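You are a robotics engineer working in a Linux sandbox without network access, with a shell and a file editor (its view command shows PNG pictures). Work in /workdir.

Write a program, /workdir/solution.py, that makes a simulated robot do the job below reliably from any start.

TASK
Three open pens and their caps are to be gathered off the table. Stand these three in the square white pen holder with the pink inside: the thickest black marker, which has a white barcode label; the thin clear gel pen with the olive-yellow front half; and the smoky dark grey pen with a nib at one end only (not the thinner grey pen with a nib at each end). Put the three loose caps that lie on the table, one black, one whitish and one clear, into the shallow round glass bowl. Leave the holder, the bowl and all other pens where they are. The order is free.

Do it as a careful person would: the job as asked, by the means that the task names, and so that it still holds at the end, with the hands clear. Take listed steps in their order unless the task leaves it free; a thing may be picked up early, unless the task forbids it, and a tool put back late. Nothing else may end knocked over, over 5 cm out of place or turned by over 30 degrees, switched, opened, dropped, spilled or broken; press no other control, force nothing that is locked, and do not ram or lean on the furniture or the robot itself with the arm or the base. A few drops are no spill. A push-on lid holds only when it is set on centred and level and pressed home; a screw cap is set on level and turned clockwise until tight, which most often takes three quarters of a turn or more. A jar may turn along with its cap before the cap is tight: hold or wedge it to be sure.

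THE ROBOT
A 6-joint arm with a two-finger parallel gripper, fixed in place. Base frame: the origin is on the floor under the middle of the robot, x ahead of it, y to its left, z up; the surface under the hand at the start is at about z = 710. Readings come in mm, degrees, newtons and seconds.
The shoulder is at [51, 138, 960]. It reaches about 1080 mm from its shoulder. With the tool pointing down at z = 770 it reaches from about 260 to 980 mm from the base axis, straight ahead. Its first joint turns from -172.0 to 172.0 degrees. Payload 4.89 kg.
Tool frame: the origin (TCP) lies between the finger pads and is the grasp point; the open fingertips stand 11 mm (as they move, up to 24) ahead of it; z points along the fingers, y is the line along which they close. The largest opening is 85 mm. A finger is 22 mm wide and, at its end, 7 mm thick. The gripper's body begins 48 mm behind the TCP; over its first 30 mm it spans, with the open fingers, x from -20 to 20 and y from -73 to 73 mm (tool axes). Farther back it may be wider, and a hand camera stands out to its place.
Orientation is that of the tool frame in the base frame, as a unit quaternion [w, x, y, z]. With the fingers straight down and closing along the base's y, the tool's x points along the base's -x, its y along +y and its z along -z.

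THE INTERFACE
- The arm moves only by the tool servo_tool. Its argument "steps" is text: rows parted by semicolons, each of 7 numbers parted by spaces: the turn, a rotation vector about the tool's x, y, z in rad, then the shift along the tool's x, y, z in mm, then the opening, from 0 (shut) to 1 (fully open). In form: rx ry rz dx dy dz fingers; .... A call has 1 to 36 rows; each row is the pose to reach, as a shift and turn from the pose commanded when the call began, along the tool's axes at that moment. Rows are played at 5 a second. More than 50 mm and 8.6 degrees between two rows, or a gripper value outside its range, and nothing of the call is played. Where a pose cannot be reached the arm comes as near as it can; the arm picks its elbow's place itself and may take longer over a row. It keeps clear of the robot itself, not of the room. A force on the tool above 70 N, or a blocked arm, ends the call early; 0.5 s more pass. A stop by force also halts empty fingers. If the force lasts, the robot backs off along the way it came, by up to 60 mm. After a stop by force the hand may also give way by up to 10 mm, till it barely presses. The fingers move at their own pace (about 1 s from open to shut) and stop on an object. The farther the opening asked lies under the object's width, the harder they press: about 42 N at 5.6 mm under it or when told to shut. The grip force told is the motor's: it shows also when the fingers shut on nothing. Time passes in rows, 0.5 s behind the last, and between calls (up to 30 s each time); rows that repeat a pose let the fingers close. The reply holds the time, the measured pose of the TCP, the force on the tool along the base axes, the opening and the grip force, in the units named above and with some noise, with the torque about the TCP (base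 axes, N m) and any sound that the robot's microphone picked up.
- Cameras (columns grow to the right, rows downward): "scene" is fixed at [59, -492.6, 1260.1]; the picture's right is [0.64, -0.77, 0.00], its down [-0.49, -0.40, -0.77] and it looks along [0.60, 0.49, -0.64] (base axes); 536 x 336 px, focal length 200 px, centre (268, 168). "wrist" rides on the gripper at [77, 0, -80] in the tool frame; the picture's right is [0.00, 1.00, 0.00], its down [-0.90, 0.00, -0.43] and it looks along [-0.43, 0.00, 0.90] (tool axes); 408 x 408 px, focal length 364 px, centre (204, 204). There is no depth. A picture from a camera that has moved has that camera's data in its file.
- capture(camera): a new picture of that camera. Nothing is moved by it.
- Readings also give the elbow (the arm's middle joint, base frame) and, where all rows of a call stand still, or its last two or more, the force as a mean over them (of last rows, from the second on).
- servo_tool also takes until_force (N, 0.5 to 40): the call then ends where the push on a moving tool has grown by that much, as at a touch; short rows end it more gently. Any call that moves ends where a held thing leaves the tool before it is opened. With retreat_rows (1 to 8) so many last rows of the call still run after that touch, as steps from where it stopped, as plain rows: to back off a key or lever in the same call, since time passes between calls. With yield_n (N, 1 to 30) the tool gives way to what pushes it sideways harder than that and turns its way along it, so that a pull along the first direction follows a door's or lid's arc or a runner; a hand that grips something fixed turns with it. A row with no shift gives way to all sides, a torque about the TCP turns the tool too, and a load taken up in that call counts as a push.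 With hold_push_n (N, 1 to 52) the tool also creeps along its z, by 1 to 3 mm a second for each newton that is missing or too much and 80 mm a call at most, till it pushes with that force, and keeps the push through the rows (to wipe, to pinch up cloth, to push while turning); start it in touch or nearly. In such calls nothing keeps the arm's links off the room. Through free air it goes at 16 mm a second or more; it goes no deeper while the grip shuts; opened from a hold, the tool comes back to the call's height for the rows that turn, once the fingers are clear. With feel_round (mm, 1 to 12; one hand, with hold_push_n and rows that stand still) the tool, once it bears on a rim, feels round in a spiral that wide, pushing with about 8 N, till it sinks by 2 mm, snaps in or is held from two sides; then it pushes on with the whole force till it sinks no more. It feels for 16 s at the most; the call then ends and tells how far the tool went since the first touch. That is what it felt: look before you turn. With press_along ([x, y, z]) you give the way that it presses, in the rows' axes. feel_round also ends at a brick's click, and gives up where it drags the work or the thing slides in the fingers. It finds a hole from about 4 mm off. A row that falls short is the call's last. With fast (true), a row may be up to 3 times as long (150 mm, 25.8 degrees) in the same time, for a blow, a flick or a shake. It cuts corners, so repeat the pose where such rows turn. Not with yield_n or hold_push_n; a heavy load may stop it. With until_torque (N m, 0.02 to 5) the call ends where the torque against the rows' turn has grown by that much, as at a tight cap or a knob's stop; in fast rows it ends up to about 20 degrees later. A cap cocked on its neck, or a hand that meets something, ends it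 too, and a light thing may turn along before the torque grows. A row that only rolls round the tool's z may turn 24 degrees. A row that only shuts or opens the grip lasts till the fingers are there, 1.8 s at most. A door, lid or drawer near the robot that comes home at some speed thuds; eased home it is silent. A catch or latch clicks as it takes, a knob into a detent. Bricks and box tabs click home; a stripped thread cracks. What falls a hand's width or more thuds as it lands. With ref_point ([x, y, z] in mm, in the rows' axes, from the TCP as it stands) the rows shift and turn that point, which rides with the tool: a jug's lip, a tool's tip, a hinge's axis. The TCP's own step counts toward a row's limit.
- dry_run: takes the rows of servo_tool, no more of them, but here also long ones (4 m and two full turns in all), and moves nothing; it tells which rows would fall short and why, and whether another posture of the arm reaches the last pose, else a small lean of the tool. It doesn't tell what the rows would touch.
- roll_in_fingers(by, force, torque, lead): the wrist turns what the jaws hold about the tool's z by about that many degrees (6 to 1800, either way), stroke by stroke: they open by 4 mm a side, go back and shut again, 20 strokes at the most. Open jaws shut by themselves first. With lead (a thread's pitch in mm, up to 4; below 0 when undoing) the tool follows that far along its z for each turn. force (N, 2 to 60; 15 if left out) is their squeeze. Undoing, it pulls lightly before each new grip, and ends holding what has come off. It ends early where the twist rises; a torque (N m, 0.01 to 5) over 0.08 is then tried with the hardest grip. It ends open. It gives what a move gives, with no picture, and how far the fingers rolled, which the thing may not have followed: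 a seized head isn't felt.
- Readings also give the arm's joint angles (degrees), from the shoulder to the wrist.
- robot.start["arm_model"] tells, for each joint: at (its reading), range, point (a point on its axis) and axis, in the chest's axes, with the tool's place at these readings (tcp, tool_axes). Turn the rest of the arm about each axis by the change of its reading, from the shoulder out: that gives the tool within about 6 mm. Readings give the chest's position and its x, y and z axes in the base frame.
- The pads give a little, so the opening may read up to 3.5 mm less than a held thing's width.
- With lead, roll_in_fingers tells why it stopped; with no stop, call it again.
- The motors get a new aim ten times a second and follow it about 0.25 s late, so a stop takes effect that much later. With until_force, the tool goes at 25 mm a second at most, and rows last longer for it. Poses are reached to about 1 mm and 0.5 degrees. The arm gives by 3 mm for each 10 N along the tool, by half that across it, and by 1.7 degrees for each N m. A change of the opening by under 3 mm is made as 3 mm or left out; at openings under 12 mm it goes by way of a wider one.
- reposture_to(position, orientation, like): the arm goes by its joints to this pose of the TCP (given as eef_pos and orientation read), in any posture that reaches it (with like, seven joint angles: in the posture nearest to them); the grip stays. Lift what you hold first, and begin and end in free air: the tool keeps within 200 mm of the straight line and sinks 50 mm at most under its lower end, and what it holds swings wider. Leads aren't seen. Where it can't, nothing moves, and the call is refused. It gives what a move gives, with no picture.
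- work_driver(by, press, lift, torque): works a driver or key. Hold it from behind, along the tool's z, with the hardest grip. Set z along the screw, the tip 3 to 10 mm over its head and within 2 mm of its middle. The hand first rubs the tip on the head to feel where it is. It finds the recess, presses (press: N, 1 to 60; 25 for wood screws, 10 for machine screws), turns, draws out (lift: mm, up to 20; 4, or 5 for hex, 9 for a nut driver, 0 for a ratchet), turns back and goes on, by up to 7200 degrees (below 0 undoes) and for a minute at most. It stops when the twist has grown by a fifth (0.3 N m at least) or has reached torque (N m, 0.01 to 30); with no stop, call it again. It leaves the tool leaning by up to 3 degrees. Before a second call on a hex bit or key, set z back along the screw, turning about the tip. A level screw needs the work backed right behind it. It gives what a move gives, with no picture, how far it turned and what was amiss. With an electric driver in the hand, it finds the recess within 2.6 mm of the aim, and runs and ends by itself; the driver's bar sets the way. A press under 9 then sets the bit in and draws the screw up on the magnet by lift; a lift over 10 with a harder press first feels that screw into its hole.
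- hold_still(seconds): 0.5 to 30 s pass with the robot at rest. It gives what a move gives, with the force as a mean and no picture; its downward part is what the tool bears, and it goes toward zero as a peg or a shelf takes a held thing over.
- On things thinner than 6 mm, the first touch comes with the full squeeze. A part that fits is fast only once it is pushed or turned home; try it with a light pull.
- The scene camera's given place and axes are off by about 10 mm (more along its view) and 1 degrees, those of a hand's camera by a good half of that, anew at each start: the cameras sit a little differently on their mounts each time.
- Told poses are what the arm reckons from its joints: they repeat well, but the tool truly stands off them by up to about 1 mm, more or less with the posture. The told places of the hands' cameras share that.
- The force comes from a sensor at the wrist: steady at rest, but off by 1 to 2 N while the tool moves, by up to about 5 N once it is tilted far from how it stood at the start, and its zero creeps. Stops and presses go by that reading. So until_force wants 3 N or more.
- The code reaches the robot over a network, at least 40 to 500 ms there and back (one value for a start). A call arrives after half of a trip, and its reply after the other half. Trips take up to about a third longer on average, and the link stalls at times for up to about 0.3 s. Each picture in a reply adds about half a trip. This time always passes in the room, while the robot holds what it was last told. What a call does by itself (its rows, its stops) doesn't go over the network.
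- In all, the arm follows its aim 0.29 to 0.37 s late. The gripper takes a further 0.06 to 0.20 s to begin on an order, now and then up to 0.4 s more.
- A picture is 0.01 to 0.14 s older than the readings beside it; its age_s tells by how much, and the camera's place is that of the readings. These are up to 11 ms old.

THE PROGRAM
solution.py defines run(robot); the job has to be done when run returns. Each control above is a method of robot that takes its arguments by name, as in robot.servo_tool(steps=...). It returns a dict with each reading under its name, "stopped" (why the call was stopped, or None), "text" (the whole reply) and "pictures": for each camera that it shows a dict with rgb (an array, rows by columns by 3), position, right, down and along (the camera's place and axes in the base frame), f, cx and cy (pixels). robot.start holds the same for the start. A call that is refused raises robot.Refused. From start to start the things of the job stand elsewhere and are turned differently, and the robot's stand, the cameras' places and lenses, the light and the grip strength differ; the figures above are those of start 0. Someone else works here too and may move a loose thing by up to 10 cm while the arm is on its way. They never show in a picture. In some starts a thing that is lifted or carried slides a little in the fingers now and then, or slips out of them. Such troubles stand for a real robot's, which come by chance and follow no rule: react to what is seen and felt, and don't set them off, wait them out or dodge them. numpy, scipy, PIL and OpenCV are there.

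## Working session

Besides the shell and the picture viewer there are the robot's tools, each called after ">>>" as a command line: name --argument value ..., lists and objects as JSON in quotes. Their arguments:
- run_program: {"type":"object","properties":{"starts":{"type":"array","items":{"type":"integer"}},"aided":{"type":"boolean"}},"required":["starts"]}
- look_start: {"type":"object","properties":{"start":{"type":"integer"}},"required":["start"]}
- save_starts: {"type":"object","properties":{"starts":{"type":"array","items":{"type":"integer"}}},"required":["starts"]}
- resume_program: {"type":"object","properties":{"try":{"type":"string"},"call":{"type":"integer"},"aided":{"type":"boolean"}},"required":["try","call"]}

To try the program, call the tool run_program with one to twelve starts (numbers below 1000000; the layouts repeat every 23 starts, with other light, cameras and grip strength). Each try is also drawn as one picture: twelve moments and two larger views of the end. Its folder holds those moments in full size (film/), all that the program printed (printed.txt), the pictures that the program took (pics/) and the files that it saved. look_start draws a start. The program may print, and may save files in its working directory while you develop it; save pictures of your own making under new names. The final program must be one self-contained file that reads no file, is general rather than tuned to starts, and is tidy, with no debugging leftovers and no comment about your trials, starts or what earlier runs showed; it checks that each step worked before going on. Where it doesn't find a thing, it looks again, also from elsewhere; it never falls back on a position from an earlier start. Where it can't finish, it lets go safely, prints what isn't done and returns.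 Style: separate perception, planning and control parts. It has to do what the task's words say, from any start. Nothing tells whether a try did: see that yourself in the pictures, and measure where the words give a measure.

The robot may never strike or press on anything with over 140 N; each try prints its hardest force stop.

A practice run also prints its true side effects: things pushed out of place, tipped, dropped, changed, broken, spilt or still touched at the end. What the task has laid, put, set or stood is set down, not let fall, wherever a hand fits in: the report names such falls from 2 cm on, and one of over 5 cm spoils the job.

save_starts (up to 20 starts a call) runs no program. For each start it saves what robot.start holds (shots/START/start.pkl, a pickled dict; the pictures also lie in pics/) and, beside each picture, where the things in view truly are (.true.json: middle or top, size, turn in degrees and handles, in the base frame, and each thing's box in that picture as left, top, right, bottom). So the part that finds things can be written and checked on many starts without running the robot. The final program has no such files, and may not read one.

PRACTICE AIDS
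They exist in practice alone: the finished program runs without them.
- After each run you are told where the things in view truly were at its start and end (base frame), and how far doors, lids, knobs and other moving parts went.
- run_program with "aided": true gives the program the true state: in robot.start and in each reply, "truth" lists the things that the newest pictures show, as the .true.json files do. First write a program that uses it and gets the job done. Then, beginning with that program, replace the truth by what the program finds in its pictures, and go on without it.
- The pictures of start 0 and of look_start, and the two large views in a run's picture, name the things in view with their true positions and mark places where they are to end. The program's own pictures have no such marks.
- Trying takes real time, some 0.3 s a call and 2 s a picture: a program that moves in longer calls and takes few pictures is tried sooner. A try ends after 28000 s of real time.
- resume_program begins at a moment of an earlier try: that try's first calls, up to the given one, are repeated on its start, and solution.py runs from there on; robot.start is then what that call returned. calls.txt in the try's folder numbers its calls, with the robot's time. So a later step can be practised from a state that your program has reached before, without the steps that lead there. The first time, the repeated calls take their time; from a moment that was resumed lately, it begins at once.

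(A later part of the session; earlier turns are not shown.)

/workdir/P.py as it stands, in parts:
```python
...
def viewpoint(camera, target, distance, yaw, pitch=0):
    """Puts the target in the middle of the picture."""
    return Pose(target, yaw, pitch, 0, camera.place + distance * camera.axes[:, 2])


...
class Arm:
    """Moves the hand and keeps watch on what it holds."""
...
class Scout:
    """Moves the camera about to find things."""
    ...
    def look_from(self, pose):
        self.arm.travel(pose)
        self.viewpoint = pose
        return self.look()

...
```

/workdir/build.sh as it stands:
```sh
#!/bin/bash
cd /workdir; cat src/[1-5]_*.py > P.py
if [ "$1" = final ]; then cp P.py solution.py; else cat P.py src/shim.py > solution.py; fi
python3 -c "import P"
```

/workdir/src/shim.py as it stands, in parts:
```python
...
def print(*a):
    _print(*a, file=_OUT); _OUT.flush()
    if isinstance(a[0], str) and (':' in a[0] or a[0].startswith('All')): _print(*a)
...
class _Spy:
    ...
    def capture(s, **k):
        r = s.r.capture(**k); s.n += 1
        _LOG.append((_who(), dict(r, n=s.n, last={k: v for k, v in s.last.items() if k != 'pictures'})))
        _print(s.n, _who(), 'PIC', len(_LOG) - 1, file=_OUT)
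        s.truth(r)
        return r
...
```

View /workdir/v/a.png

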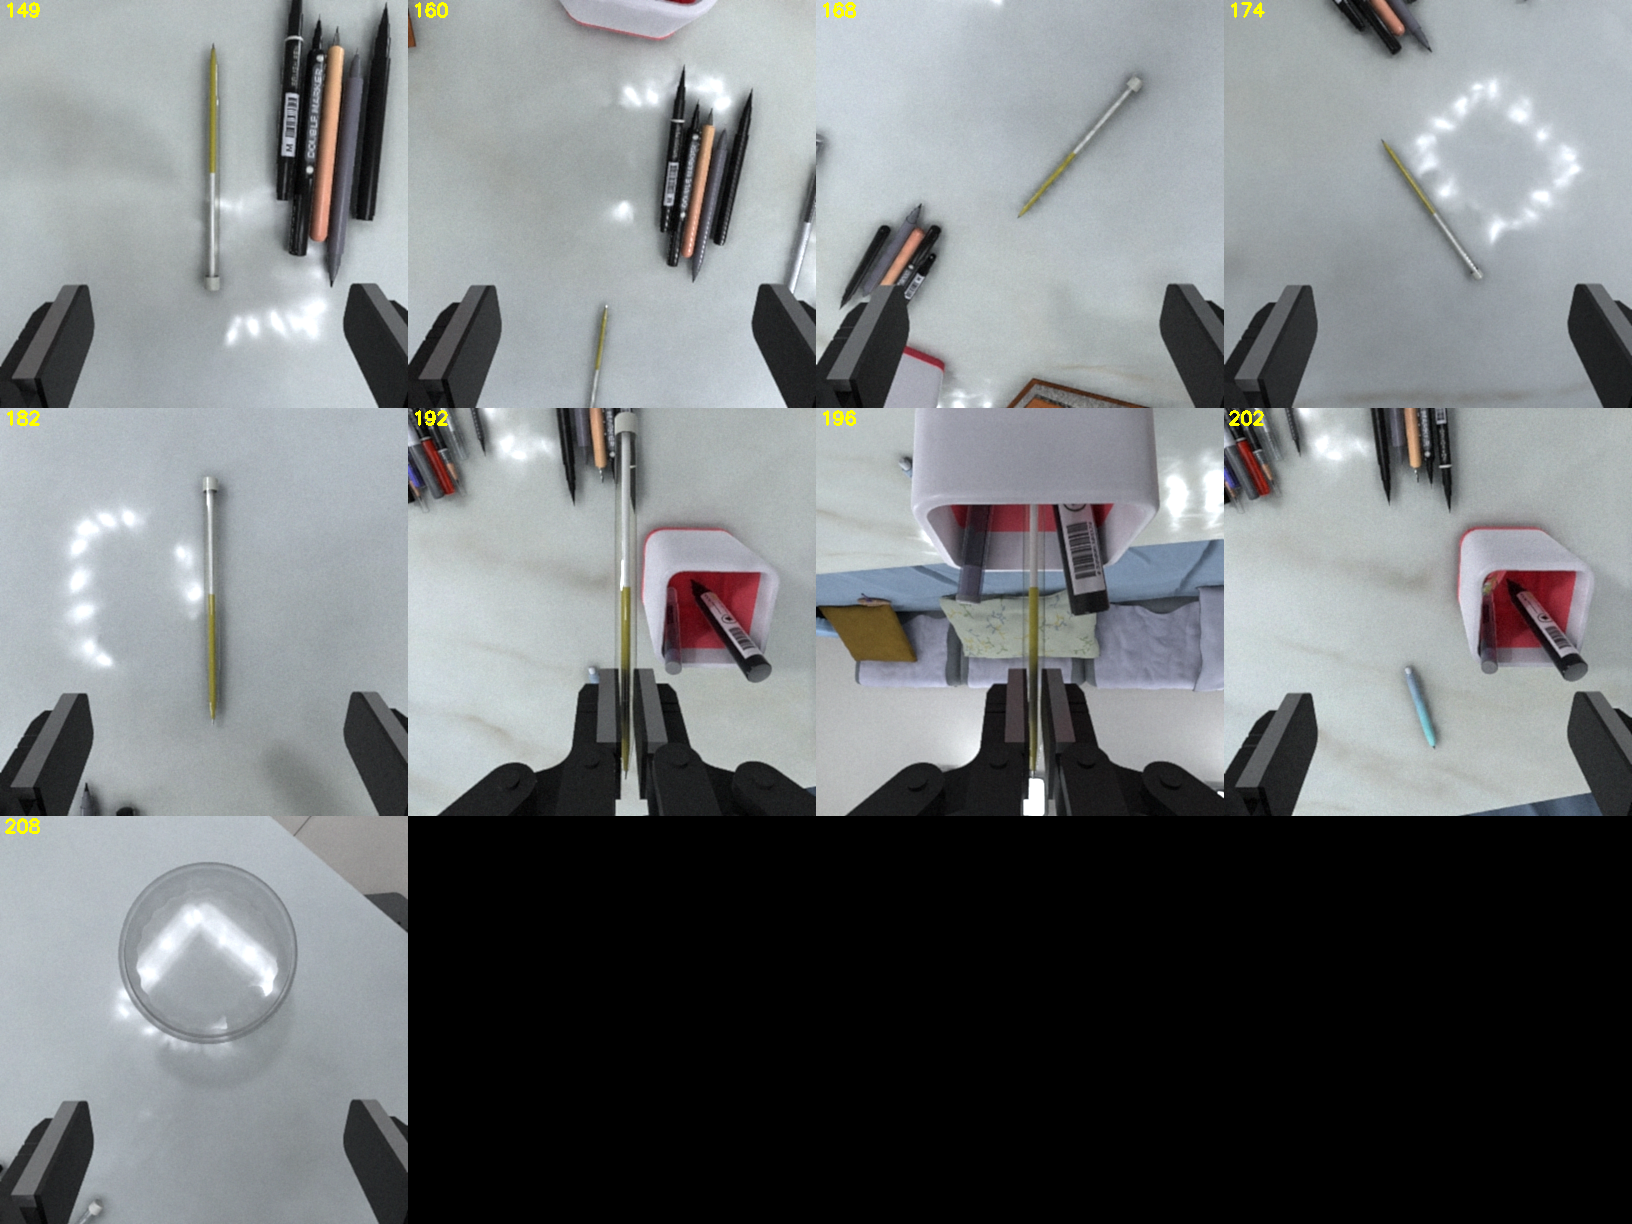

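```bash
cd /workdir && cp solution.py final_v1.py && tail -2 runs/023_start311/calls.txt && cat P.py - > solution.py <<'E'


def run(robot):
    arm = Arm(robot)
    scout = Scout(arm)
    centre = np.array([794, -91, 800.])
    for yaw, pitch in ((-10, 45), (50, 30)):
        scout.look_from(viewpoint(scout.camera, centre, 300, yaw, pitch))
        print([(t.get('name'), t.get('middle')) for t in robot.capture(camera='wrist').get('truth', [])])
E
```

```text
255 528.1 s capture
256 529.9 s servo_tool
```

>>> resume_program --try "023_start311" --call 256 --aided true

```text
start 311: the program ran to its end; ended at 542 s after 8 calls; force stops 0; side effects: none; picture: runs/024_start311/film.png
truly, at the start (base frame, mm): thick black marker middle [632.0, -97.0, 718.0], turned -97.0 degrees; pen holder middle [794.0, -91.0, 761.0], turned 75.0 degrees; thick marker cap middle [642.0, -387.0, 717.0], turned -125.0 degrees; frosted glass bowl middle [327.0, -299.0, 730.0], turned -166.0 degrees; grey rollerball pen middle [634.0, -35.0, 715.0], turned -92.0 degrees; rollerball cap middle [604.0, -392.0, 715.0], turned 12.0 degrees; olive gel pen middle [633.0, -71.0, 714.0], turned -94.0 degrees; sponge middle [570.0, 240.0, 726.0]
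truly, at the end (base frame, mm): thick black marker middle [815.0, -80.0, 774.0], turned 81.0 degrees; pen holder middle [794.0, -91.0, 761.0], turned 75.0 degrees; thick marker cap middle [316.0, -321.0, 725.0], turned -50.0 degrees; frosted glass bowl middle [327.0, -299.0, 730.0], turned -166.0 degrees; grey rollerball pen middle [809.0, -115.0, 772.0], turned 63.0 degrees; rollerball cap middle [316.0, -287.0, 725.0], turned -140.0 degrees; olive gel pen middle [771.0, -102.0, 780.0], turned -114.0 degrees; black sign pen middle [657.0, -161.0, 715.0], turned -99.0 degrees; black double marker middle [667.0, -127.0, 715.0], turned -99.0 degrees; peach gel pen middle [646.0, -135.0, 715.0], turned -99.0 degrees; black brush pen middle [673.0, -116.0, 715.0], turned -98.0 degrees; grey twin-tip pen middle [637.0, -144.0, 714.0], turned -100.0 degrees; grey twin marker middle [624.0, -274.0, 721.0], turned -88.0 degrees; frosted gel pen middle [600.0, -219.0, 714.0], turned -97.0 degrees; black charcoal pencil middle [608.0, -259.0, 714.0], turned -88.0 degrees; dark sketching pencil middle [619.0, -291.0, 714.0], turned -90.0 degrees
truly, parts that move: broad pen nib turns from 0 (shut) to 2 (open) degrees: 0 at the start, 0 to 0 on the way, 0 at the end; album cover turns from 0 (shut) to 178 (open) degrees: -0 at the start, -0 to -0 on the way, -0 at the end; third album page turns from 0 (shut) to 152 (open) degrees: -0 at the start, -0 to -0 on the way, -0 at the end
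[('thick black marker', None), ('pen holder', None), ('thick marker cap', None), ('frosted glass bowl', None), ('grey rollerball pen', None), ('rollerball cap', None), ('olive gel pen', None), ('black brush pen', None), ('black double marker', None), ('peach gel pen', None), ('grey twin-tip pen', None), ('black sign pen', None), ('frosted gel pen', None), ('white gel pen', None), ('black charcoal pencil', None), ('grey twin marker', None)]
[('thick black marker', None), ('pen holder', None), ('thick marker cap', None), ('frosted glass bowl', None), ('grey rollerball pen', None), ('rollerball cap', None), ('olive gel pen', None), ('black sign pen', None), ('black double marker', None), ('peach gel pen', None), ('black brush pen', None), ('grey twin-tip pen', None), ('grey twin marker', None), ('frosted gel pen', None), ('black charcoal pencil', None), ('dark sketching pencil', None)]
```

```bash
cd /workdir && ./build.sh final && cmp solution.py final_v1.py && cmp solution.py runs/023_start311/solution.py && echo restored; python3 - <<'E'
import glob,cv2,numpy as np
fs=sorted(glob.glob('runs/024_start311/pics/*_wrist.png'))[-4::2]
print(fs)
ims=[cv2.resize(np.uint8(np.clip((im:=cv2.imread(f))*(215/np.percentile(im,97)),0,255)),None,fx=1.5,fy=1.5) for f in fs]
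cv2.imwrite('v/a.png',np.hstack(ims))
E
```

```text
restored
['runs/024_start311/pics/299_wrist.png', 'runs/024_start311/pics/302_wrist.png']
```

View /workdir/v/a.png

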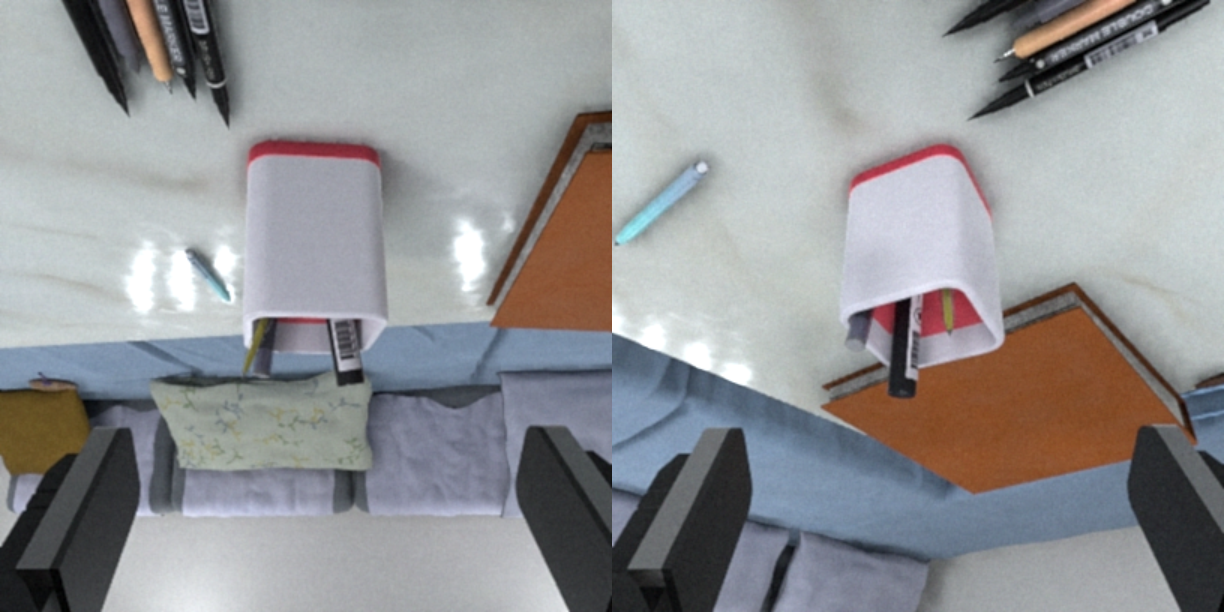

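```bash
cd /workdir && cat > strip.py <<'E'
import glob,cv2,numpy as np,sys
d,a,b=sys.argv[1],int(sys.argv[2]),int(sys.argv[3])
fs=[f for f in sorted(glob.glob(f'runs/{d}/pics/*_wrist.png')) if a<=int(f.split('/')[-1][:3])<=b]
ims=[]
for f in fs:
    im=cv2.imread(f); im=cv2.resize(np.uint8(np.clip(im*(215/np.percentile(im,97)),0,255)),(320,320),interpolation=cv2.INTER_AREA)
    cv2.putText(im,f.split('/')[-1][:3],(4,16),0,.6,(0,255,255),2); ims.append(im)
while len(ims)%4: ims.append(np.zeros_like(ims[0]))
cv2.imwrite(sys.argv[4] if len(sys.argv)>4 else 'v/a.png',np.vstack([np.hstack(ims[i:i+4]) for i in range(0,len(ims),4)]))
E
python3 strip.py 023_start303 68 200
```

```text
(no output)
```

View /workdir/v/a.png

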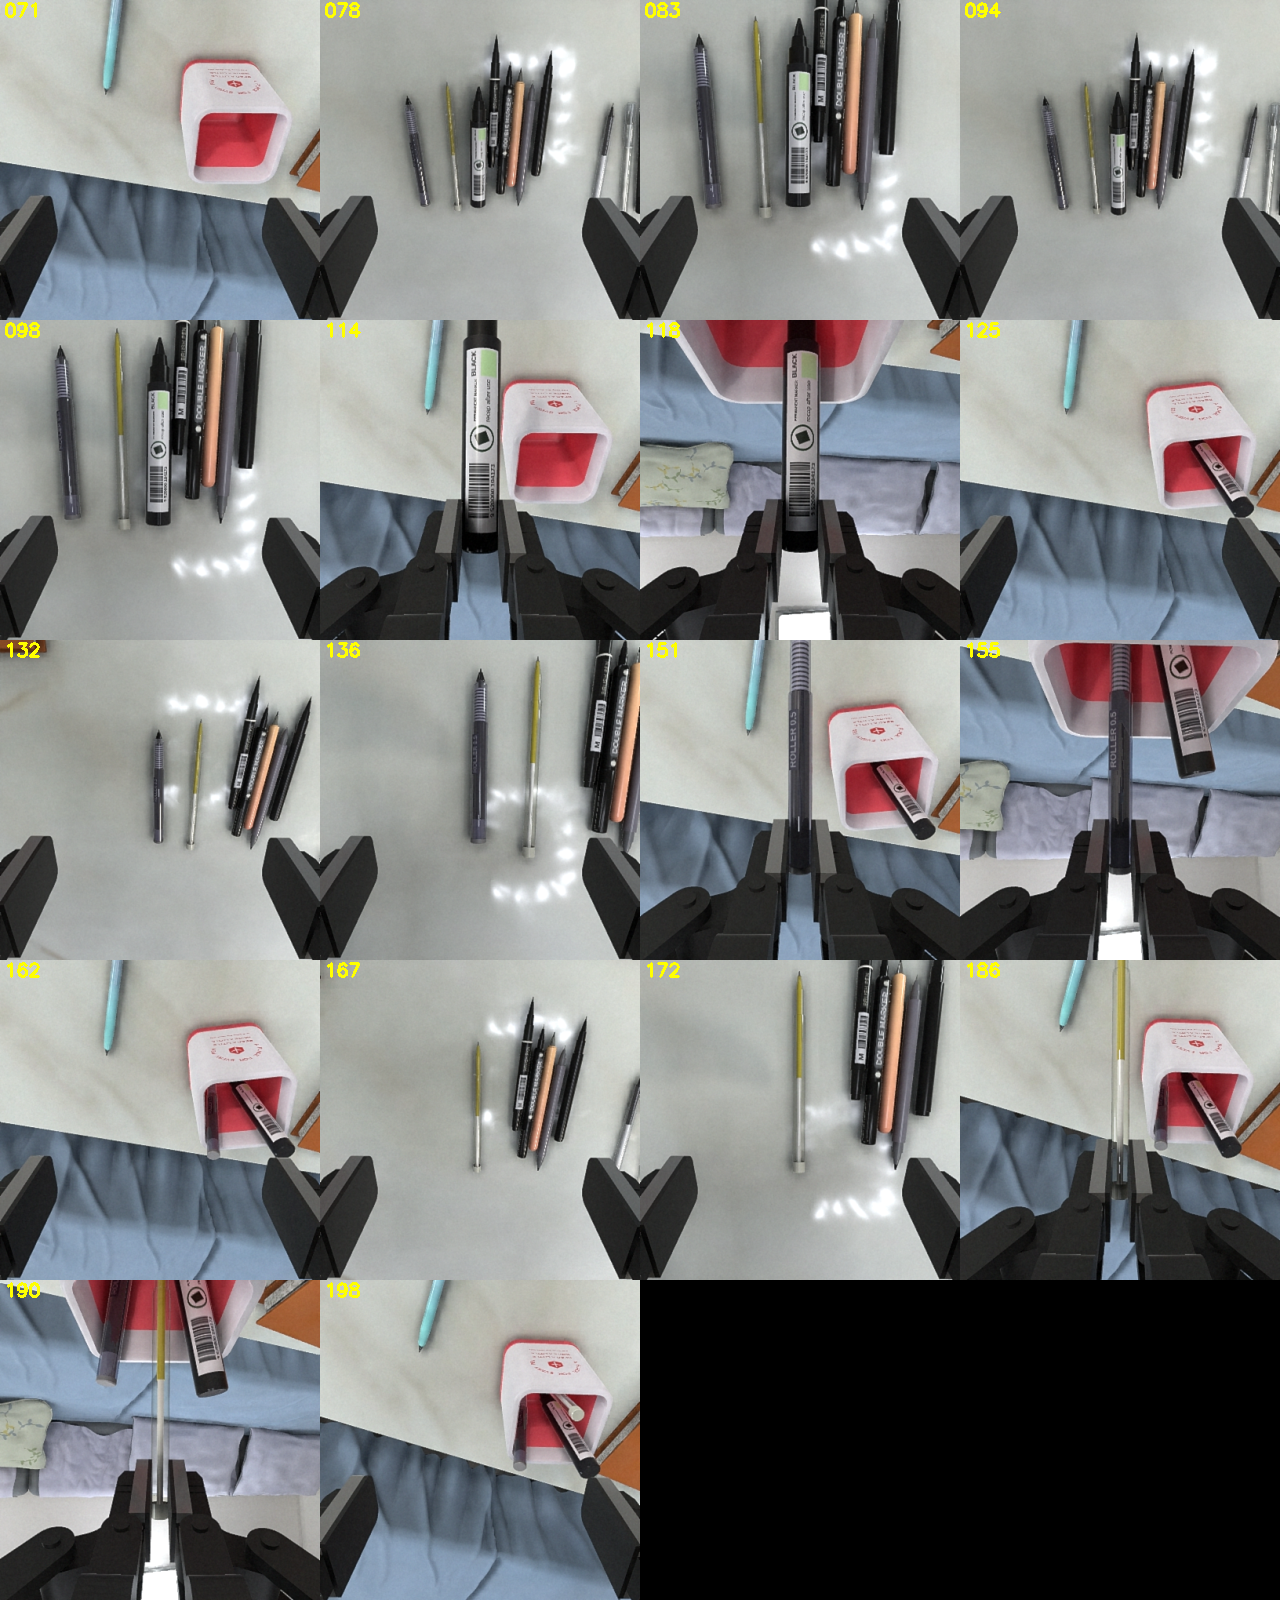

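>>> run_program --starts '[312,313,314,315,316,317,318,319,320,321,322]' --aided false

```text
start 312: the program ran to its end; ended at 534 s after 226 calls; force stops 0; side effects: none; picture: runs/025_start312/film.png
truly, at the start (base frame, mm): thick black marker middle [632.0, -97.0, 718.0], turned -97.0 degrees; pen holder middle [862.0, -88.0, 761.0], turned -153.0 degrees; thick marker cap middle [642.0, -387.0, 717.0], turned -125.0 degrees; frosted glass bowl middle [278.0, -523.0, 730.0], turned -84.0 degrees; grey rollerball pen middle [634.0, -35.0, 715.0], turned -92.0 degrees; rollerball cap middle [604.0, -392.0, 715.0], turned 12.0 degrees; olive gel pen middle [633.0, -71.0, 714.0], turned -94.0 degrees; olive gel pen cap middle [750.0, -436.0, 714.0], turned 81.0 degrees; short black twin marker cap middle [558.0, -318.0, 714.0], turned 90.0 degrees
truly, at the end (base frame, mm): thick black marker middle [870.0, -66.0, 774.0], turned 120.0 degrees; pen holder middle [862.0, -88.0, 761.0], turned -153.0 degrees; thick marker cap middle [272.0, -549.0, 725.0], turned -38.0 degrees; frosted glass bowl middle [278.0, -523.0, 730.0], turned -84.0 degrees; grey rollerball pen middle [887.0, -98.0, 772.0], turned 110.0 degrees; rollerball cap middle [265.0, -515.0, 723.0], turned 144.0 degrees; olive gel pen cap middle [301.0, -511.0, 722.0], turned 143.0 degrees; short grey twin marker cap middle [560.0, -276.0, 721.0], turned 92.0 degrees; black gel pen middle [598.0, -308.0, 714.0], turned -90.0 degrees; blue gel pen middle [590.0, -286.0, 719.0], turned -89.0 degrees; black twin marker middle [622.0, -318.0, 714.0], turned -90.0 degrees; black fine liner middle [621.0, -299.0, 714.0], turned -90.0 degrees; white gel pen middle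 [586.0, -244.0, 714.0], turned -90.0 degrees; dark sketching pencil middle [619.0, -291.0, 714.0], turned -90.0 degrees; grey twin marker middle [624.0, -274.0, 721.0], turned -88.0 degrees; black charcoal pencil middle [608.0, -259.0, 714.0], turned -88.0 degrees
truly, parts that move: broad pen nib turns from 0 (shut) to 2 (open) degrees: 0 at the start, 0 to 0 on the way, 0 at the end; album cover turns from 0 (shut) to 178 (open) degrees: -0 at the start, -0 to -0 on the way, -0 at the end; pen button slides from 0 (shut) to 5 (open) mm: -0 at the start, -0 to -0 on the way, -0 at the end; third album page turns from 0 (shut) to 152 (open) degrees: -0 at the start, -0 to -0 on the way, -0 at the end
All three pens stand in the holder and all three caps lie in the bowl.

start 313: the program ran to its end; ended at 604 s after 264 calls; force stops 0; side effects: none; picture: runs/025_start313/film.png
truly, at the start (base frame, mm): thick black marker middle [582.0, -97.0, 718.0], turned -97.0 degrees; pen holder middle [733.0, -206.0, 761.0], turned 89.0 degrees; thick marker cap middle [592.0, -388.0, 717.0], turned -125.0 degrees; frosted glass bowl middle [251.0, -296.0, 730.0], turned 35.0 degrees; grey rollerball pen middle [584.0, -35.0, 715.0], turned -92.0 degrees; rollerball cap middle [554.0, -392.0, 715.0], turned 12.0 degrees; olive gel pen middle [583.0, -71.0, 714.0], turned -94.0 degrees; olive gel pen cap middle [700.0, -436.0, 714.0], turned 81.0 degrees; black sign pen middle [607.0, -161.0, 715.0], turned -99.0 degrees; grey twin-tip pen middle [587.0, -145.0, 714.0], turned -100.0 degrees; peach gel pen middle [596.0, -135.0, 715.0], turned -99.0 degrees; long double marker cap middle [552.0, -117.0, 716.0], turned 81.0 degrees; black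 double marker middle [617.0, -128.0, 715.0], turned -99.0 degrees; broad pen nib middle [526.0, -134.0, 714.0], turned to 0.0 degrees (shut 0.0, open 2.0); black brush pen middle [623.0, -116.0, 715.0], turned -98.0 degrees; frosted gel pen middle [550.0, -220.0, 714.0], turned -97.0 degrees
truly, at the end (base frame, mm): thick black marker middle [750.0, -191.0, 774.0], turned 94.0 degrees; pen holder middle [733.0, -206.0, 761.0], turned 89.0 degrees; thick marker cap middle [239.0, -318.0, 725.0], turned -53.0 degrees; frosted glass bowl middle [251.0, -296.0, 730.0], turned 35.0 degrees; grey rollerball pen middle [753.0, -228.0, 772.0], turned 78.0 degrees; rollerball cap middle [242.0, -283.0, 723.0], turned 128.0 degrees; olive gel pen cap middle [274.0, -290.0, 722.0], turned -52.0 degrees; short grey twin marker cap middle [510.0, -277.0, 721.0], turned 92.0 degrees; short red twin marker cap middle [508.0, -270.0, 714.0], turned 92.0 degrees; short fine liner cap middle [506.0, -299.0, 714.0], turned 90.0 degrees; short black twin marker cap middle [508.0, -319.0, 714.0], turned 90.0 degrees; white gel pen middle [536.0, -244.0, 714.0], turned -90.0 degrees; blue gel pen middle [540.0, -286.0, 719.0], turned -89.0 degrees; red gel pen middle [542.0, -280.0, 714.0], turned -88.0 degrees; frosted gel pen middle [550.0, -220.0, 714.0], turned -97.0 degrees; black gel pen middle [548.0, -308.0, 714.0], turned -90.0 degrees
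truly, parts that move: broad pen nib turns from 0 (shut) to 2 (open) degrees: 0 at the start, 0 to 0 on the way, 0 at the end; album cover turns from 0 (shut) to 178 (open) degrees: -0 at the start, -0 to -0 on the way, -0 at the end
black marker: it slipped out of the fingers
olive gel pen: the fingers did not get it
All three pens stand in the holder and all three caps lie in the bowl.

start 314: the program ran to its end; ended at 582 s after 253 calls; force stops 0; side effects: none; picture: runs/025_start314/film.png
truly, at the start (base frame, mm): thick black marker middle [682.0, -97.0, 718.0], turned -97.0 degrees; pen holder middle [923.0, -46.0, 761.0], turned -78.0 degrees; thick marker cap middle [692.0, -387.0, 717.0], turned -125.0 degrees; frosted glass bowl middle [329.0, -319.0, 730.0], turned 129.0 degrees; grey rollerball pen middle [684.0, -35.0, 715.0], turned -92.0 degrees; rollerball cap middle [654.0, -392.0, 715.0], turned 12.0 degrees; olive gel pen middle [683.0, -71.0, 714.0], turned -94.0 degrees; olive gel pen cap middle [800.0, -436.0, 714.0], turned 81.0 degrees; short black twin marker cap middle [608.0, -318.0, 714.0], turned 90.0 degrees; short grey twin marker cap middle [610.0, -276.0, 721.0], turned 92.0 degrees; short fine liner cap middle [606.0, -299.0, 714.0], turned 90.0 degrees; short red twin marker cap middle [608.0, -270.0, 714.0], turned 92.0 degrees; blue gel pen middle [640.0, -286.0, 719.0], turned -89.0 degrees; black gel pen middle [648.0, -308.0, 714.0], turned -90.0 degrees; red gel pen middle [643.0, -280.0, 714.0], turned -88.0 degrees; white gel pen middle [636.0, -244.0, 714.0], turned -90.0 degrees
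truly, at the end (base frame, mm): thick black marker middle [937.0, -28.0, 774.0], turned 105.0 degrees; pen holder middle [923.0, -46.0, 761.0], turned -78.0 degrees; thick marker cap middle [317.0, -342.0, 725.0], turned -51.0 degrees; frosted glass bowl middle [329.0, -319.0, 730.0], turned 129.0 degrees; grey rollerball pen middle [947.0, -59.0, 772.0], turned 99.0 degrees; rollerball cap middle [319.0, -308.0, 723.0], turned 130.0 degrees; olive gel pen cap middle [354.0, -313.0, 722.0], turned 130.0 degrees; short grey twin marker cap middle [610.0, -276.0, 721.0], turned 92.0 degrees; short red twin marker cap middle [608.0, -270.0, 714.0], turned 92.0 degrees; blue gel pen middle [640.0, -286.0, 719.0], turned -89.0 degrees; white gel pen middle [636.0, -244.0, 714.0], turned -90.0 degrees; red gel pen middle [643.0, -280.0, 714.0], turned -88.0 degrees; frosted gel pen middle [650.0, -219.0, 714.0], turned -97.0 degrees; black charcoal pencil middle [658.0, -259.0, 714.0], turned -88.0 degrees; grey twin marker middle [674.0, -274.0, 721.0], turned -88.0 degrees; long double marker cap middle [652.0, -117.0, 716.0], turned 81.0 degrees
truly, parts that move: broad pen nib turns from 0 (shut) to 2 (open) degrees: 0 at the start, 0 to 0 on the way, 0 at the end; album cover turns from 0 (shut) to 178 (open) degrees: -0 at the start, -0 to -0 on the way, -0 at the end; third album page turns from 0 (shut) to 152 (open) degrees: -0 at the start, -0 to -0 on the way, -0 at the end; pen button slides from 0 (shut) to 5 (open) mm: -0 at the start, -0 to -0 on the way, -0 at the end
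olive gel pen: the fingers did not get it
All three pens stand in the holder and all three caps lie in the bowl.

start 315: the program ran to its end; ended at 592 s after 275 calls; force stops 0; side effects: none; picture: runs/025_start315/film.png
truly, at the start (base frame, mm): thick black marker middle [632.0, -97.0, 718.0], turned -97.0 degrees; pen holder middle [996.0, -110.0, 761.0], turned 52.0 degrees; thick marker cap middle [642.0, -388.0, 717.0], turned -125.0 degrees; frosted glass bowl middle [419.0, -634.0, 730.0], turned 56.0 degrees; grey rollerball pen middle [634.0, -35.0, 715.0], turned -92.0 degrees; rollerball cap middle [604.0, -392.0, 715.0], turned 12.0 degrees; olive gel pen middle [633.0, -71.0, 714.0], turned -94.0 degrees; olive gel pen cap middle [750.0, -436.0, 714.0], turned 81.0 degrees
truly, at the end (base frame, mm): thick black marker middle [1020.0, -107.0, 775.0], turned 57.0 degrees; pen holder middle [996.0, -110.0, 761.0], turned 52.0 degrees; thick marker cap middle [421.0, -659.0, 725.0], turned 159.0 degrees; frosted glass bowl middle [419.0, -634.0, 730.0], turned 56.0 degrees; rollerball cap middle [405.0, -629.0, 723.0], turned 161.0 degrees; olive gel pen cap middle [437.0, -612.0, 722.0], turned -20.0 degrees; black charcoal pencil middle [608.0, -259.0, 714.0], turned -88.0 degrees; scribble pad middle [575.0, -885.0, 715.0], turned -94.0 degrees
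truly, parts that move: broad pen nib turns from 0 (shut) to 2 (open) degrees: 0 at the start, 0 to 0 on the way, 0 at the end; album cover turns from 0 (shut) to 178 (open) degrees: -0 at the start, -0 to -0 on the way, -0 at the end; third album page turns from 0 (shut) to 152 (open) degrees: -0 at the start, -0 to -0 on the way, -0 at the end; pen button slides from 0 (shut) to 5 (open) mm: -0 at the start, -0 to -0 on the way, -0 at the end
smoky grey pen: it slipped out of the fingers
black cap: it slipped out of the fingers
clear cap: it slipped out of the fingers
All three pens stand in the holder and all three caps lie in the bowl.

start 316: the program ran to its end; ended at 573 s after 249 calls; force stops 0; side effects: none; picture: runs/025_start316/film.png
truly, at the start (base frame, mm): thick black marker middle [682.0, -97.0, 718.0], turned -97.0 degrees; pen holder middle [867.0, -39.0, 761.0], turned -170.0 degrees; thick marker cap middle [692.0, -388.0, 717.0], turned -125.0 degrees; frosted glass bowl middle [344.0, -557.0, 730.0], turned -139.0 degrees; grey rollerball pen middle [684.0, -35.0, 715.0], turned -92.0 degrees; olive gel pen middle [683.0, -71.0, 714.0], turned -94.0 degrees; sponge middle [620.0, 240.0, 726.0]; long double marker cap middle [652.0, -117.0, 716.0], turned 81.0 degrees; broad pen nib middle [626.0, -134.0, 714.0], turned to 0.0 degrees (shut 0.0, open 2.0); peach gel pen middle [696.0, -135.0, 715.0], turned -99.0 degrees; grey twin-tip pen middle [687.0, -145.0, 714.0], turned -100.0 degrees; black brush pen middle [723.0, -116.0, 715.0], turned -98.0 degrees; black double marker middle [717.0, -128.0, 715.0], turned -99.0 degrees
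truly, at the end (base frame, mm): thick marker cap middle [338.0, -582.0, 725.0], turned -36.0 degrees; frosted glass bowl middle [344.0, -557.0, 730.0], turned -139.0 degrees; rollerball cap middle [330.0, -550.0, 723.0], turned 147.0 degrees; olive gel pen cap middle [367.0, -542.0, 722.0], turned 145.0 degrees; black twin marker middle [672.0, -319.0, 714.0], turned -90.0 degrees
truly, parts that move: broad pen nib turns from 0 (shut) to 2 (open) degrees: 0 at the start, 0 to 0 on the way, 0 at the end; album cover turns from 0 (shut) to 178 (open) degrees: -0 at the start, -0 to -0 on the way, -0 at the end; pen button slides from 0 (shut) to 5 (open) mm: -0 at the start, -0 to -0 on the way, -0 at the end; left table drawer slides from 0 (shut) to 280 (open) mm: -0 at the start, -0 to -0 on the way, -0 at the end
smoky grey pen: it slipped out of the fingers
All three pens stand in the holder and all three caps lie in the bowl.

start 317: the program ran to its end; ended at 909 s after 485 calls; force stops 0; side effects: none; picture: runs/025_start317/film.png
truly, at the start (base frame, mm): thick black marker middle [682.0, -47.0, 718.0], turned -97.0 degrees; pen holder middle [877.0, -11.0, 761.0], turned 30.0 degrees; thick marker cap middle [692.0, -337.0, 717.0], turned -125.0 degrees; frosted glass bowl middle [360.0, -542.0, 730.0], turned 107.0 degrees; grey rollerball pen middle [684.0, 15.0, 715.0], turned -92.0 degrees; rollerball cap middle [654.0, -342.0, 715.0], turned 12.0 degrees; olive gel pen middle [683.0, -21.0, 714.0], turned -94.0 degrees; olive gel pen cap middle [800.0, -386.0, 714.0], turned 81.0 degrees; short black twin marker cap middle [608.0, -268.0, 714.0], turned 90.0 degrees; short fine liner cap middle [606.0, -249.0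, 714.0], turned 90.0 degrees; short grey twin marker cap middle [610.0, -226.0, 721.0], turned 92.0 degrees; short red twin marker cap middle [608.0, -220.0, 714.0], turned 92.0 degrees; blue gel pen middle [640.0, -236.0, 719.0], turned -89.0 degrees; black gel pen middle [648.0, -258.0, 714.0], turned -90.0 degrees; red gel pen middle [643.0, -230.0, 714.0], turned -88.0 degrees; black twin marker middle [672.0, -268.0, 714.0], turned -90.0 degrees
truly, at the end (base frame, mm): thick black marker middle [885.0, 13.0, 775.0], turned 123.0 degrees; pen holder middle [877.0, -11.0, 761.0], turned 30.0 degrees; frosted glass bowl middle [360.0, -542.0, 730.0], turned 107.0 degrees; grey rollerball pen middle [640.0, -259.0, 725.0], turned 26.0 degrees; blue gel pen middle [640.0, -236.0, 719.0], turned -89.0 degrees; grey twin marker middle [674.0, -224.0, 721.0], turned -88.0 degrees; short grey twin marker cap middle [610.0, -226.0, 721.0], turned 92.0 degrees; black gel pen middle [648.0, -258.0, 714.0], turned -90.0 degrees; black twin marker middle [672.0, -268.0, 714.0], turned -90.0 degrees; short black twin marker cap middle [608.0, -269.0, 714.0], turned 90.0 degrees; black fine liner middle [671.0, -249.0, 714.0], turned -90.0 degrees; short fine liner cap middle [606.0, -249.0, 714.0], turned 90.0 degrees; dark sketching pencil middle [669.0, -241.0, 714.0], turned -90.0 degrees; red gel pen middle [643.0, -230.0, 714.0], turned -88.0 degrees; blue gel pen cap middle [700.0, -234.0, 719.0], turned -89.0 degrees; red twin marker middle [673.0, -218.0, 715.0], turned -88.0 degrees
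truly, parts that move: broad pen nib turns from 0 (shut) to 2 (open) degrees: 0 at the start, 0 to 0 on the way, 0 at the end; album cover turns from 0 (shut) to 178 (open) degrees: -0 at the start, -0 to -0 on the way, -0 at the end; pen button slides from 0 (shut) to 5 (open) mm: -0 at the start, -0 to -0 on the way, -0 at the end; third album page turns from 0 (shut) to 152 (open) degrees: -0 at the start, -0 to -0 on the way, -0 at the end
smoky grey pen: it slipped out of the fingers
smoky grey pen: the smoky grey pen was not found
clear cap: it slipped out of the fingers
smoky grey pen: the smoky grey pen was not found
Not done: smoky grey pen

start 318: the program ran to its end; ended at 523 s after 216 calls; force stops 0; side effects: none; picture: runs/025_start318/film.png
truly, at the start (base frame, mm): thick black marker middle [632.0, -97.0, 718.0], turned -97.0 degrees; pen holder middle [901.0, -45.0, 761.0], turned -41.0 degrees; thick marker cap middle [642.0, -387.0, 717.0], turned -125.0 degrees; frosted glass bowl middle [331.0, -590.0, 730.0], turned -110.0 degrees; grey rollerball pen middle [634.0, -35.0, 715.0], turned -92.0 degrees; rollerball cap middle [604.0, -392.0, 715.0], turned 12.0 degrees; olive gel pen middle [633.0, -71.0, 714.0], turned -94.0 degrees; olive gel pen cap middle [750.0, -436.0, 714.0], turned 81.0 degrees; short grey twin marker cap middle [560.0, -276.0, 721.0], turned 92.0 degrees; short red twin marker cap middle [558.0, -270.0, 714.0], turned 92.0 degrees; short fine liner cap middle [556.0, -299.0, 714.0], turned 90.0 degrees; short black twin marker cap middle [558.0, -318.0, 714.0], turned 90.0 degrees; blue gel pen middle [590.0, -286.0, 719.0], turned -89.0 degrees; white gel pen middle [586.0, -244.0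, 714.0], turned -90.0 degrees; red gel pen middle [593.0, -280.0, 714.0], turned -88.0 degrees; black gel pen middle [598.0, -308.0, 714.0], turned -90.0 degrees
truly, at the end (base frame, mm): thick black marker middle [925.0, -45.0, 774.0], turned 52.0 degrees; pen holder middle [901.0, -45.0, 761.0], turned -41.0 degrees; thick marker cap middle [327.0, -616.0, 725.0], turned -31.0 degrees; frosted glass bowl middle [331.0, -590.0, 730.0], turned -110.0 degrees; grey rollerball pen middle [904.0, -74.0, 772.0], turned 34.0 degrees; rollerball cap middle [317.0, -581.0, 723.0], turned 150.0 degrees; olive gel pen cap middle [353.0, -575.0, 722.0], turned 150.0 degrees; grey twin marker middle [624.0, -274.0, 721.0], turned -88.0 degrees; white gel pen middle [586.0, -244.0, 714.0], turned -90.0 degrees; black charcoal pencil middle [608.0, -259.0, 714.0], turned -88.0 degrees; frosted gel pen middle [600.0, -219.0, 714.0], turned -97.0 degrees
truly, parts that move: broad pen nib turns from 0 (shut) to 2 (open) degrees: 0 at the start, 0 to 0 on the way, -0 at the end; album cover turns from 0 (shut) to 178 (open) degrees: -0 at the start, -0 to -0 on the way, -0 at the end; pen button slides from 0 (shut) to 5 (open) mm: -0 at the start, -0 to -0 on the way, -0 at the end
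All three pens stand in the holder and all three caps lie in the bowl.

start 319: the program ran to its end; ended at 557 s after 221 calls; force stops 0; side effects: none; picture: runs/025_start319/film.png
truly, at the start (base frame, mm): thick black marker middle [582.0, -97.0, 718.0], turned -97.0 degrees; pen holder middle [833.0, -105.0, 761.0], turned -167.0 degrees; thick marker cap middle [592.0, -388.0, 717.0], turned -125.0 degrees; frosted glass bowl middle [370.0, -442.0, 730.0], turned -145.0 degrees; grey rollerball pen middle [584.0, -35.0, 715.0], turned -92.0 degrees; rollerball cap middle [554.0, -392.0, 715.0], turned 12.0 degrees; olive gel pen middle [583.0, -71.0, 714.0], turned -94.0 degrees; olive gel pen cap middle [700.0, -436.0, 714.0], turned 81.0 degrees; grey twin marker middle [574.0, -274.0, 721.0], turned -88.0 degrees; long grey twin marker cap middle [613.0, -273.0, 722.0], turned -88.0 degrees; blue gel pen cap middle [600.0, -285.0, 719.0], turned -89.0 degrees; blue gel pen middle [540.0, -286.0, 719.0], turned -89.0 degrees; white gel pen cap middle [590.0, -244.0, 714.0], turned -90.0 degrees; red twin marker middle [572.0, -268.0, 715.0], turned -88.0 degrees; short grey twin marker cap middle [510.0, -277.0, 721.0], turned 92.0 degrees; long red twin marker cap middle [612.0, -266.0, 715.0], turned -88.0 degrees
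truly, at the end (base frame, mm): thick black marker middle [846.0, -87.0, 774.0], turned 109.0 degrees; pen holder middle [833.0, -105.0, 761.0], turned -167.0 degrees; thick marker cap middle [368.0, -467.0, 725.0], turned -29.0 degrees; frosted glass bowl middle [370.0, -442.0, 730.0], turned -145.0 degrees; rollerball cap middle [356.0, -435.0, 723.0], turned 153.0 degrees; olive gel pen cap middle [391.0, -426.0, 722.0], turned 151.0 degrees; short black twin marker cap middle [508.0, -319.0, 714.0], turned 90.0 degrees; short fine liner cap middle [506.0, -299.0, 714.0], turned 90.0 degrees; short grey twin marker cap middle [510.0, -277.0, 721.0], turned 92.0 degrees; blue gel pen middle [540.0, -286.0, 719.0], turned -89.0 degrees; short red twin marker cap middle [508.0, -270.0, 714.0], turned 92.0 degrees; black gel pen middle [548.0, -308.0, 714.0], turned -90.0 degrees; red gel pen middle [542.0, -280.0, 714.0], turned -88.0 degrees; black twin marker middle [572.0, -319.0, 714.0], turned -90.0 degrees; black fine liner middle [571.0, -299.0, 714.0], turned -90.0 degrees; dark sketching pencil middle [569.0, -291.0, 714.0], turned -90.0 degrees
truly, parts that move: broad pen nib turns from 0 (shut) to 2 (open) degrees: 0 at the start, 0 to 0 on the way, 0 at the end; album cover turns from 0 (shut) to 178 (open) degrees: -0 at the start, -0 to -0 on the way, -0 at the end; pen button slides from 0 (shut) to 5 (open) mm: -0 at the start, -0 to -0 on the way, -0 at the end; third album page turns from 0 (shut) to 152 (open) degrees: -0 at the start, -0 to -0 on the way, -0 at the end
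All three pens stand in the holder and all three caps lie in the bowl.

start 320: the program ran to its end; ended at 515 s after 222 calls; force stops 0; side effects: none; picture: runs/025_start320/film.png
truly, at the start (base frame, mm): thick black marker middle [632.0, -47.0, 718.0], turned -97.0 degrees; pen holder middle [913.0, 0.0, 761.0], turned 40.0 degrees; thick marker cap middle [642.0, -338.0, 717.0], turned -125.0 degrees; frosted glass bowl middle [451.0, -363.0, 730.0], turned -13.0 degrees; grey rollerball pen middle [634.0, 15.0, 715.0], turned -92.0 degrees; rollerball cap middle [604.0, -342.0, 715.0], turned 12.0 degrees; olive gel pen middle [633.0, -21.0, 714.0], turned -94.0 degrees; sponge middle [570.0, 290.0, 726.0]; dried-out brown marker middle [687.0, 346.0, 717.0], turned -90.0 degrees; long double marker cap middle [602.0, -67.0, 716.0], turned 81.0 degrees; black brush pen middle [673.0, -66.0, 715.0], turned -98.0 degrees; peach gel pen middle [646.0, -85.0, 715.0], turned -99.0 degrees; black double marker middle [667.0, -78.0, 715.0], turned -99.0 degrees; grey twin-tip pen middle [637.0, -95.0, 714.0], turned -100.0 degrees; black sign pen middle [657.0, -112.0, 715.0], turned -99.0 degrees
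truly, at the end (base frame, mm): pen holder middle [913.0, 0.0, 761.0], turned 40.0 degrees; thick marker cap middle [449.0, -387.0, 725.0], turned -28.0 degrees; frosted glass bowl middle [451.0, -363.0, 730.0], turned -13.0 degrees; rollerball cap middle [436.0, -355.0, 723.0], turned 154.0 degrees; olive gel pen cap middle [471.0, -345.0, 722.0], turned 153.0 degrees; short black twin marker cap middle [558.0, -269.0, 714.0], turned 90.0 degrees; short grey twin marker cap middle [560.0, -227.0, 721.0], turned 92.0 degrees; short fine liner cap middle [556.0, -249.0, 714.0], turned 90.0 degrees; blue gel pen middle [590.0, -236.0, 719.0], turned -89.0 degrees; short red twin marker cap middle [558.0, -220.0, 714.0], turned 92.0 degrees; black gel pen middle [598.0, -258.0, 714.0], turned -90.0 degrees; red gel pen middle [592.0, -230.0, 714.0], turned -88.0 degrees; black twin marker middle [622.0, -269.0, 714.0], turned -90.0 degrees; white gel pen middle [586.0, -194.0, 714.0], turned -90.0 degrees; grey twin marker middle [624.0, -224.0, 721.0], turned -88.0 degrees; black fine liner middle [621.0, -249.0, 714.0], turned -90.0 degrees
truly, parts that move: broad pen nib turns from 0 (shut) to 2 (open) degrees: 0 at the start, 0 to 0 on the way, 0 at the end; album cover turns from 0 (shut) to 178 (open) degrees: -0 at the start, -0 to -0 on the way, -0 at the end
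All three pens stand in the holder and all three caps lie in the bowl.

start 321: the program ran to its end; ended at 492 s after 221 calls; force stops 0; side effects: none; picture: runs/025_start321/film.png
truly, at the start (base frame, mm): thick black marker middle [632.0, -147.0, 718.0], turned -97.0 degrees; pen holder middle [805.0, -184.0, 761.0], turned 60.0 degrees; thick marker cap middle [642.0, -437.0, 717.0], turned -125.0 degrees; frosted glass bowl middle [330.0, -561.0, 730.0], turned 118.0 degrees; grey rollerball pen middle [634.0, -85.0, 715.0], turned -92.0 degrees; rollerball cap middle [604.0, -442.0, 715.0], turned 12.0 degrees; olive gel pen middle [633.0, -121.0, 714.0], turned -94.0 degrees; olive gel pen cap middle [750.0, -486.0, 714.0], turned 81.0 degrees; short black twin marker cap middle [558.0, -368.0, 714.0], turned 90.0 degrees; short fine liner cap middle [556.0, -349.0, 714.0], turned 90.0 degrees; short grey twin marker cap middle [560.0, -326.0, 721.0], turned 92.0 degrees; short red twin marker cap middle [558.0, -320.0, 714.0], turned 92.0 degrees
truly, at the end (base frame, mm): thick black marker middle [829.0, -178.0, 775.0], turned 66.0 degrees; pen holder middle [805.0, -184.0, 761.0], turned 60.0 degrees; thick marker cap middle [325.0, -586.0, 725.0], turned -34.0 degrees; frosted glass bowl middle [330.0, -561.0, 730.0], turned 118.0 degrees; grey rollerball pen middle [812.0, -210.0, 771.0], turned 58.0 degrees; rollerball cap middle [317.0, -551.0, 723.0], turned 146.0 degrees; olive gel pen middle [787.0, -174.0, 781.0], turned 60.0 degrees; olive gel pen cap middle [352.0, -548.0, 722.0], turned 147.0 degrees; black gel pen middle [598.0, -358.0, 714.0], turned -90.0 degrees; blue gel pen middle [590.0, -336.0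, 719.0], turned -89.0 degrees; black twin marker middle [622.0, -368.0, 714.0], turned -90.0 degrees; black fine liner middle [621.0, -349.0, 714.0], turned -90.0 degrees; dark sketching pencil middle [619.0, -341.0, 714.0], turned -90.0 degrees; white gel pen middle [586.0, -294.0, 714.0], turned -90.0 degrees; grey twin marker middle [624.0, -324.0, 721.0], turned -88.0 degrees; black charcoal pencil middle [608.0, -309.0, 714.0], turned -88.0 degrees
truly, parts that move: broad pen nib turns from 0 (shut) to 2 (open) degrees: 0 at the start, 0 to 0 on the way, 0 at the end; album cover turns from 0 (shut) to 178 (open) degrees: -0 at the start, -0 to -0 on the way, -0 at the end; pen button slides from 0 (shut) to 5 (open) mm: -0 at the start, -0 to -0 on the way, -0 at the end
All three pens stand in the holder and all three caps lie in the bowl.

start 322: the program ran to its end; ended at 828 s after 432 calls; force stops 0; side effects: none; picture: runs/025_start322/film.png
truly, at the start (base frame, mm): thick black marker middle [582.0, -97.0, 718.0], turned -97.0 degrees; pen holder middle [857.0, -121.0, 761.0], turned 6.0 degrees; thick marker cap middle [592.0, -388.0, 717.0], turned -125.0 degrees; frosted glass bowl middle [262.0, -325.0, 730.0], turned 160.0 degrees; grey rollerball pen middle [584.0, -35.0, 715.0], turned -92.0 degrees; rollerball cap middle [554.0, -392.0, 715.0], turned 12.0 degrees; olive gel pen middle [583.0, -71.0, 714.0], turned -94.0 degrees; olive gel pen cap middle [700.0, -436.0, 714.0], turned 81.0 degrees; grey twin marker middle [574.0, -274.0, 721.0], turned -88.0 degrees; blue gel pen middle [540.0, -286.0, 719.0], turned -89.0 degrees; short grey twin marker cap middle [510.0, -277.0, 721.0], turned 92.0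 degrees; long grey twin marker cap middle [613.0, -273.0, 722.0], turned -88.0 degrees; blue gel pen cap middle [600.0, -285.0, 719.0], turned -89.0 degrees; black twin marker middle [572.0, -319.0, 714.0], turned -90.0 degrees; black fine liner middle [571.0, -299.0, 714.0], turned -90.0 degrees; black gel pen middle [548.0, -308.0, 714.0], turned -90.0 degrees
truly, at the end (base frame, mm): thick black marker middle [832.0, -117.0, 766.0], turned 90.0 degrees; pen holder middle [827.0, -115.0, 761.0], turned 16.0 degrees; thick marker cap middle [253.0, -346.0, 725.0], turned -49.0 degrees; frosted glass bowl middle [262.0, -325.0, 730.0], turned 160.0 degrees; grey rollerball pen middle [957.0, -114.0, 715.0], turned -101.0 degrees; rollerball cap middle [252.0, -312.0, 723.0], turned 131.0 degrees; aqua click pen middle [879.0, -200.0, 715.0], turned -90.0 degrees; pen button middle [823.0, -200.0, 714.0], slid to -0.0 (shut 0.0, open 5.0); album cover middle [855.0, 192.0, 748.0], turned to -0.0 degrees (shut 0.0, open 178.0); black brush pen middle [623.0, -116.0, 715.0], turned -98.0 degrees; black double marker middle [617.0, -127.0, 715.0], turned -98.0 degrees; photo album middle [855.0, 194.0, 734.0], turned -91.0 degrees; black sign pen middle [607.0, -161.0, 715.0], turned -99.0 degrees; peach gel pen middle [596.0, -135.0, 715.0], turned -99.0 degrees; grey twin-tip pen middle [587.0, -145.0, 714.0], turned -100.0 degrees; long double marker cap middle [552.0, -118.0, 716.0], turned 82.0 degrees
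truly, parts that move: broad pen nib turns from 0 (shut) to 2 (open) degrees: 0 at the start, 0 to 0 on the way, 0 at the end; album cover turns from 0 (shut) to 178 (open) degrees: -0 at the start, -0 to -0 on the way, -0 at the end; pen button slides from 0 (shut) to 5 (open) mm: -0 at the start, -0 to -0 on the way, -0 at the end; third album page turns from 0 (shut) to 152 (open) degrees: -0 at the start, -0 to -0 on the way, -0 at the end
smoky grey pen: the fingers did not get it
smoky grey pen: the fingers came down on something
smoky grey pen: the fingers came down on something
smoky grey pen: the fingers did not get it
smoky grey pen: the fingers did not get it
smoky grey pen: it slipped out of the fingers
smoky grey pen: a pose is out of reach
smoky grey pen: the fingers came down on something
smoky grey pen: the fingers came down on something
smoky grey pen: the fingers came down on something
smoky grey pen: the fingers came down on something
smoky grey pen: the fingers came down on something
smoky grey pen: the fingers came down on something
smoky grey pen: the fingers came down on something
smoky grey pen: the fingers came down on something
smoky grey pen: the fingers came down on something
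Not done: smoky grey pen
```

```bash
cd /workdir && ls runs/025_start322/pics/*png | tr '\n' ' ' | sed 's#runs/025_start322/pics/##g;s/_wrist.png//g'; python3 strip.py 025_start322 70 235
```

```text
000_scene.png 000 001 005 008 012 015 019 022 026 029 033 039 045 050 055 060 066 073 080 085 099 103 111 117 121 131 135 140 148 152 160 165 175 179 189 193 206 210 217 226 230 235 240 247 251 259 263 275 278 286 291 298 301 313 320 326 329 340 348 353 356 369 376 382 387 395 400 407 412 419 425 432 437 444 449 457 462 469 474 
```

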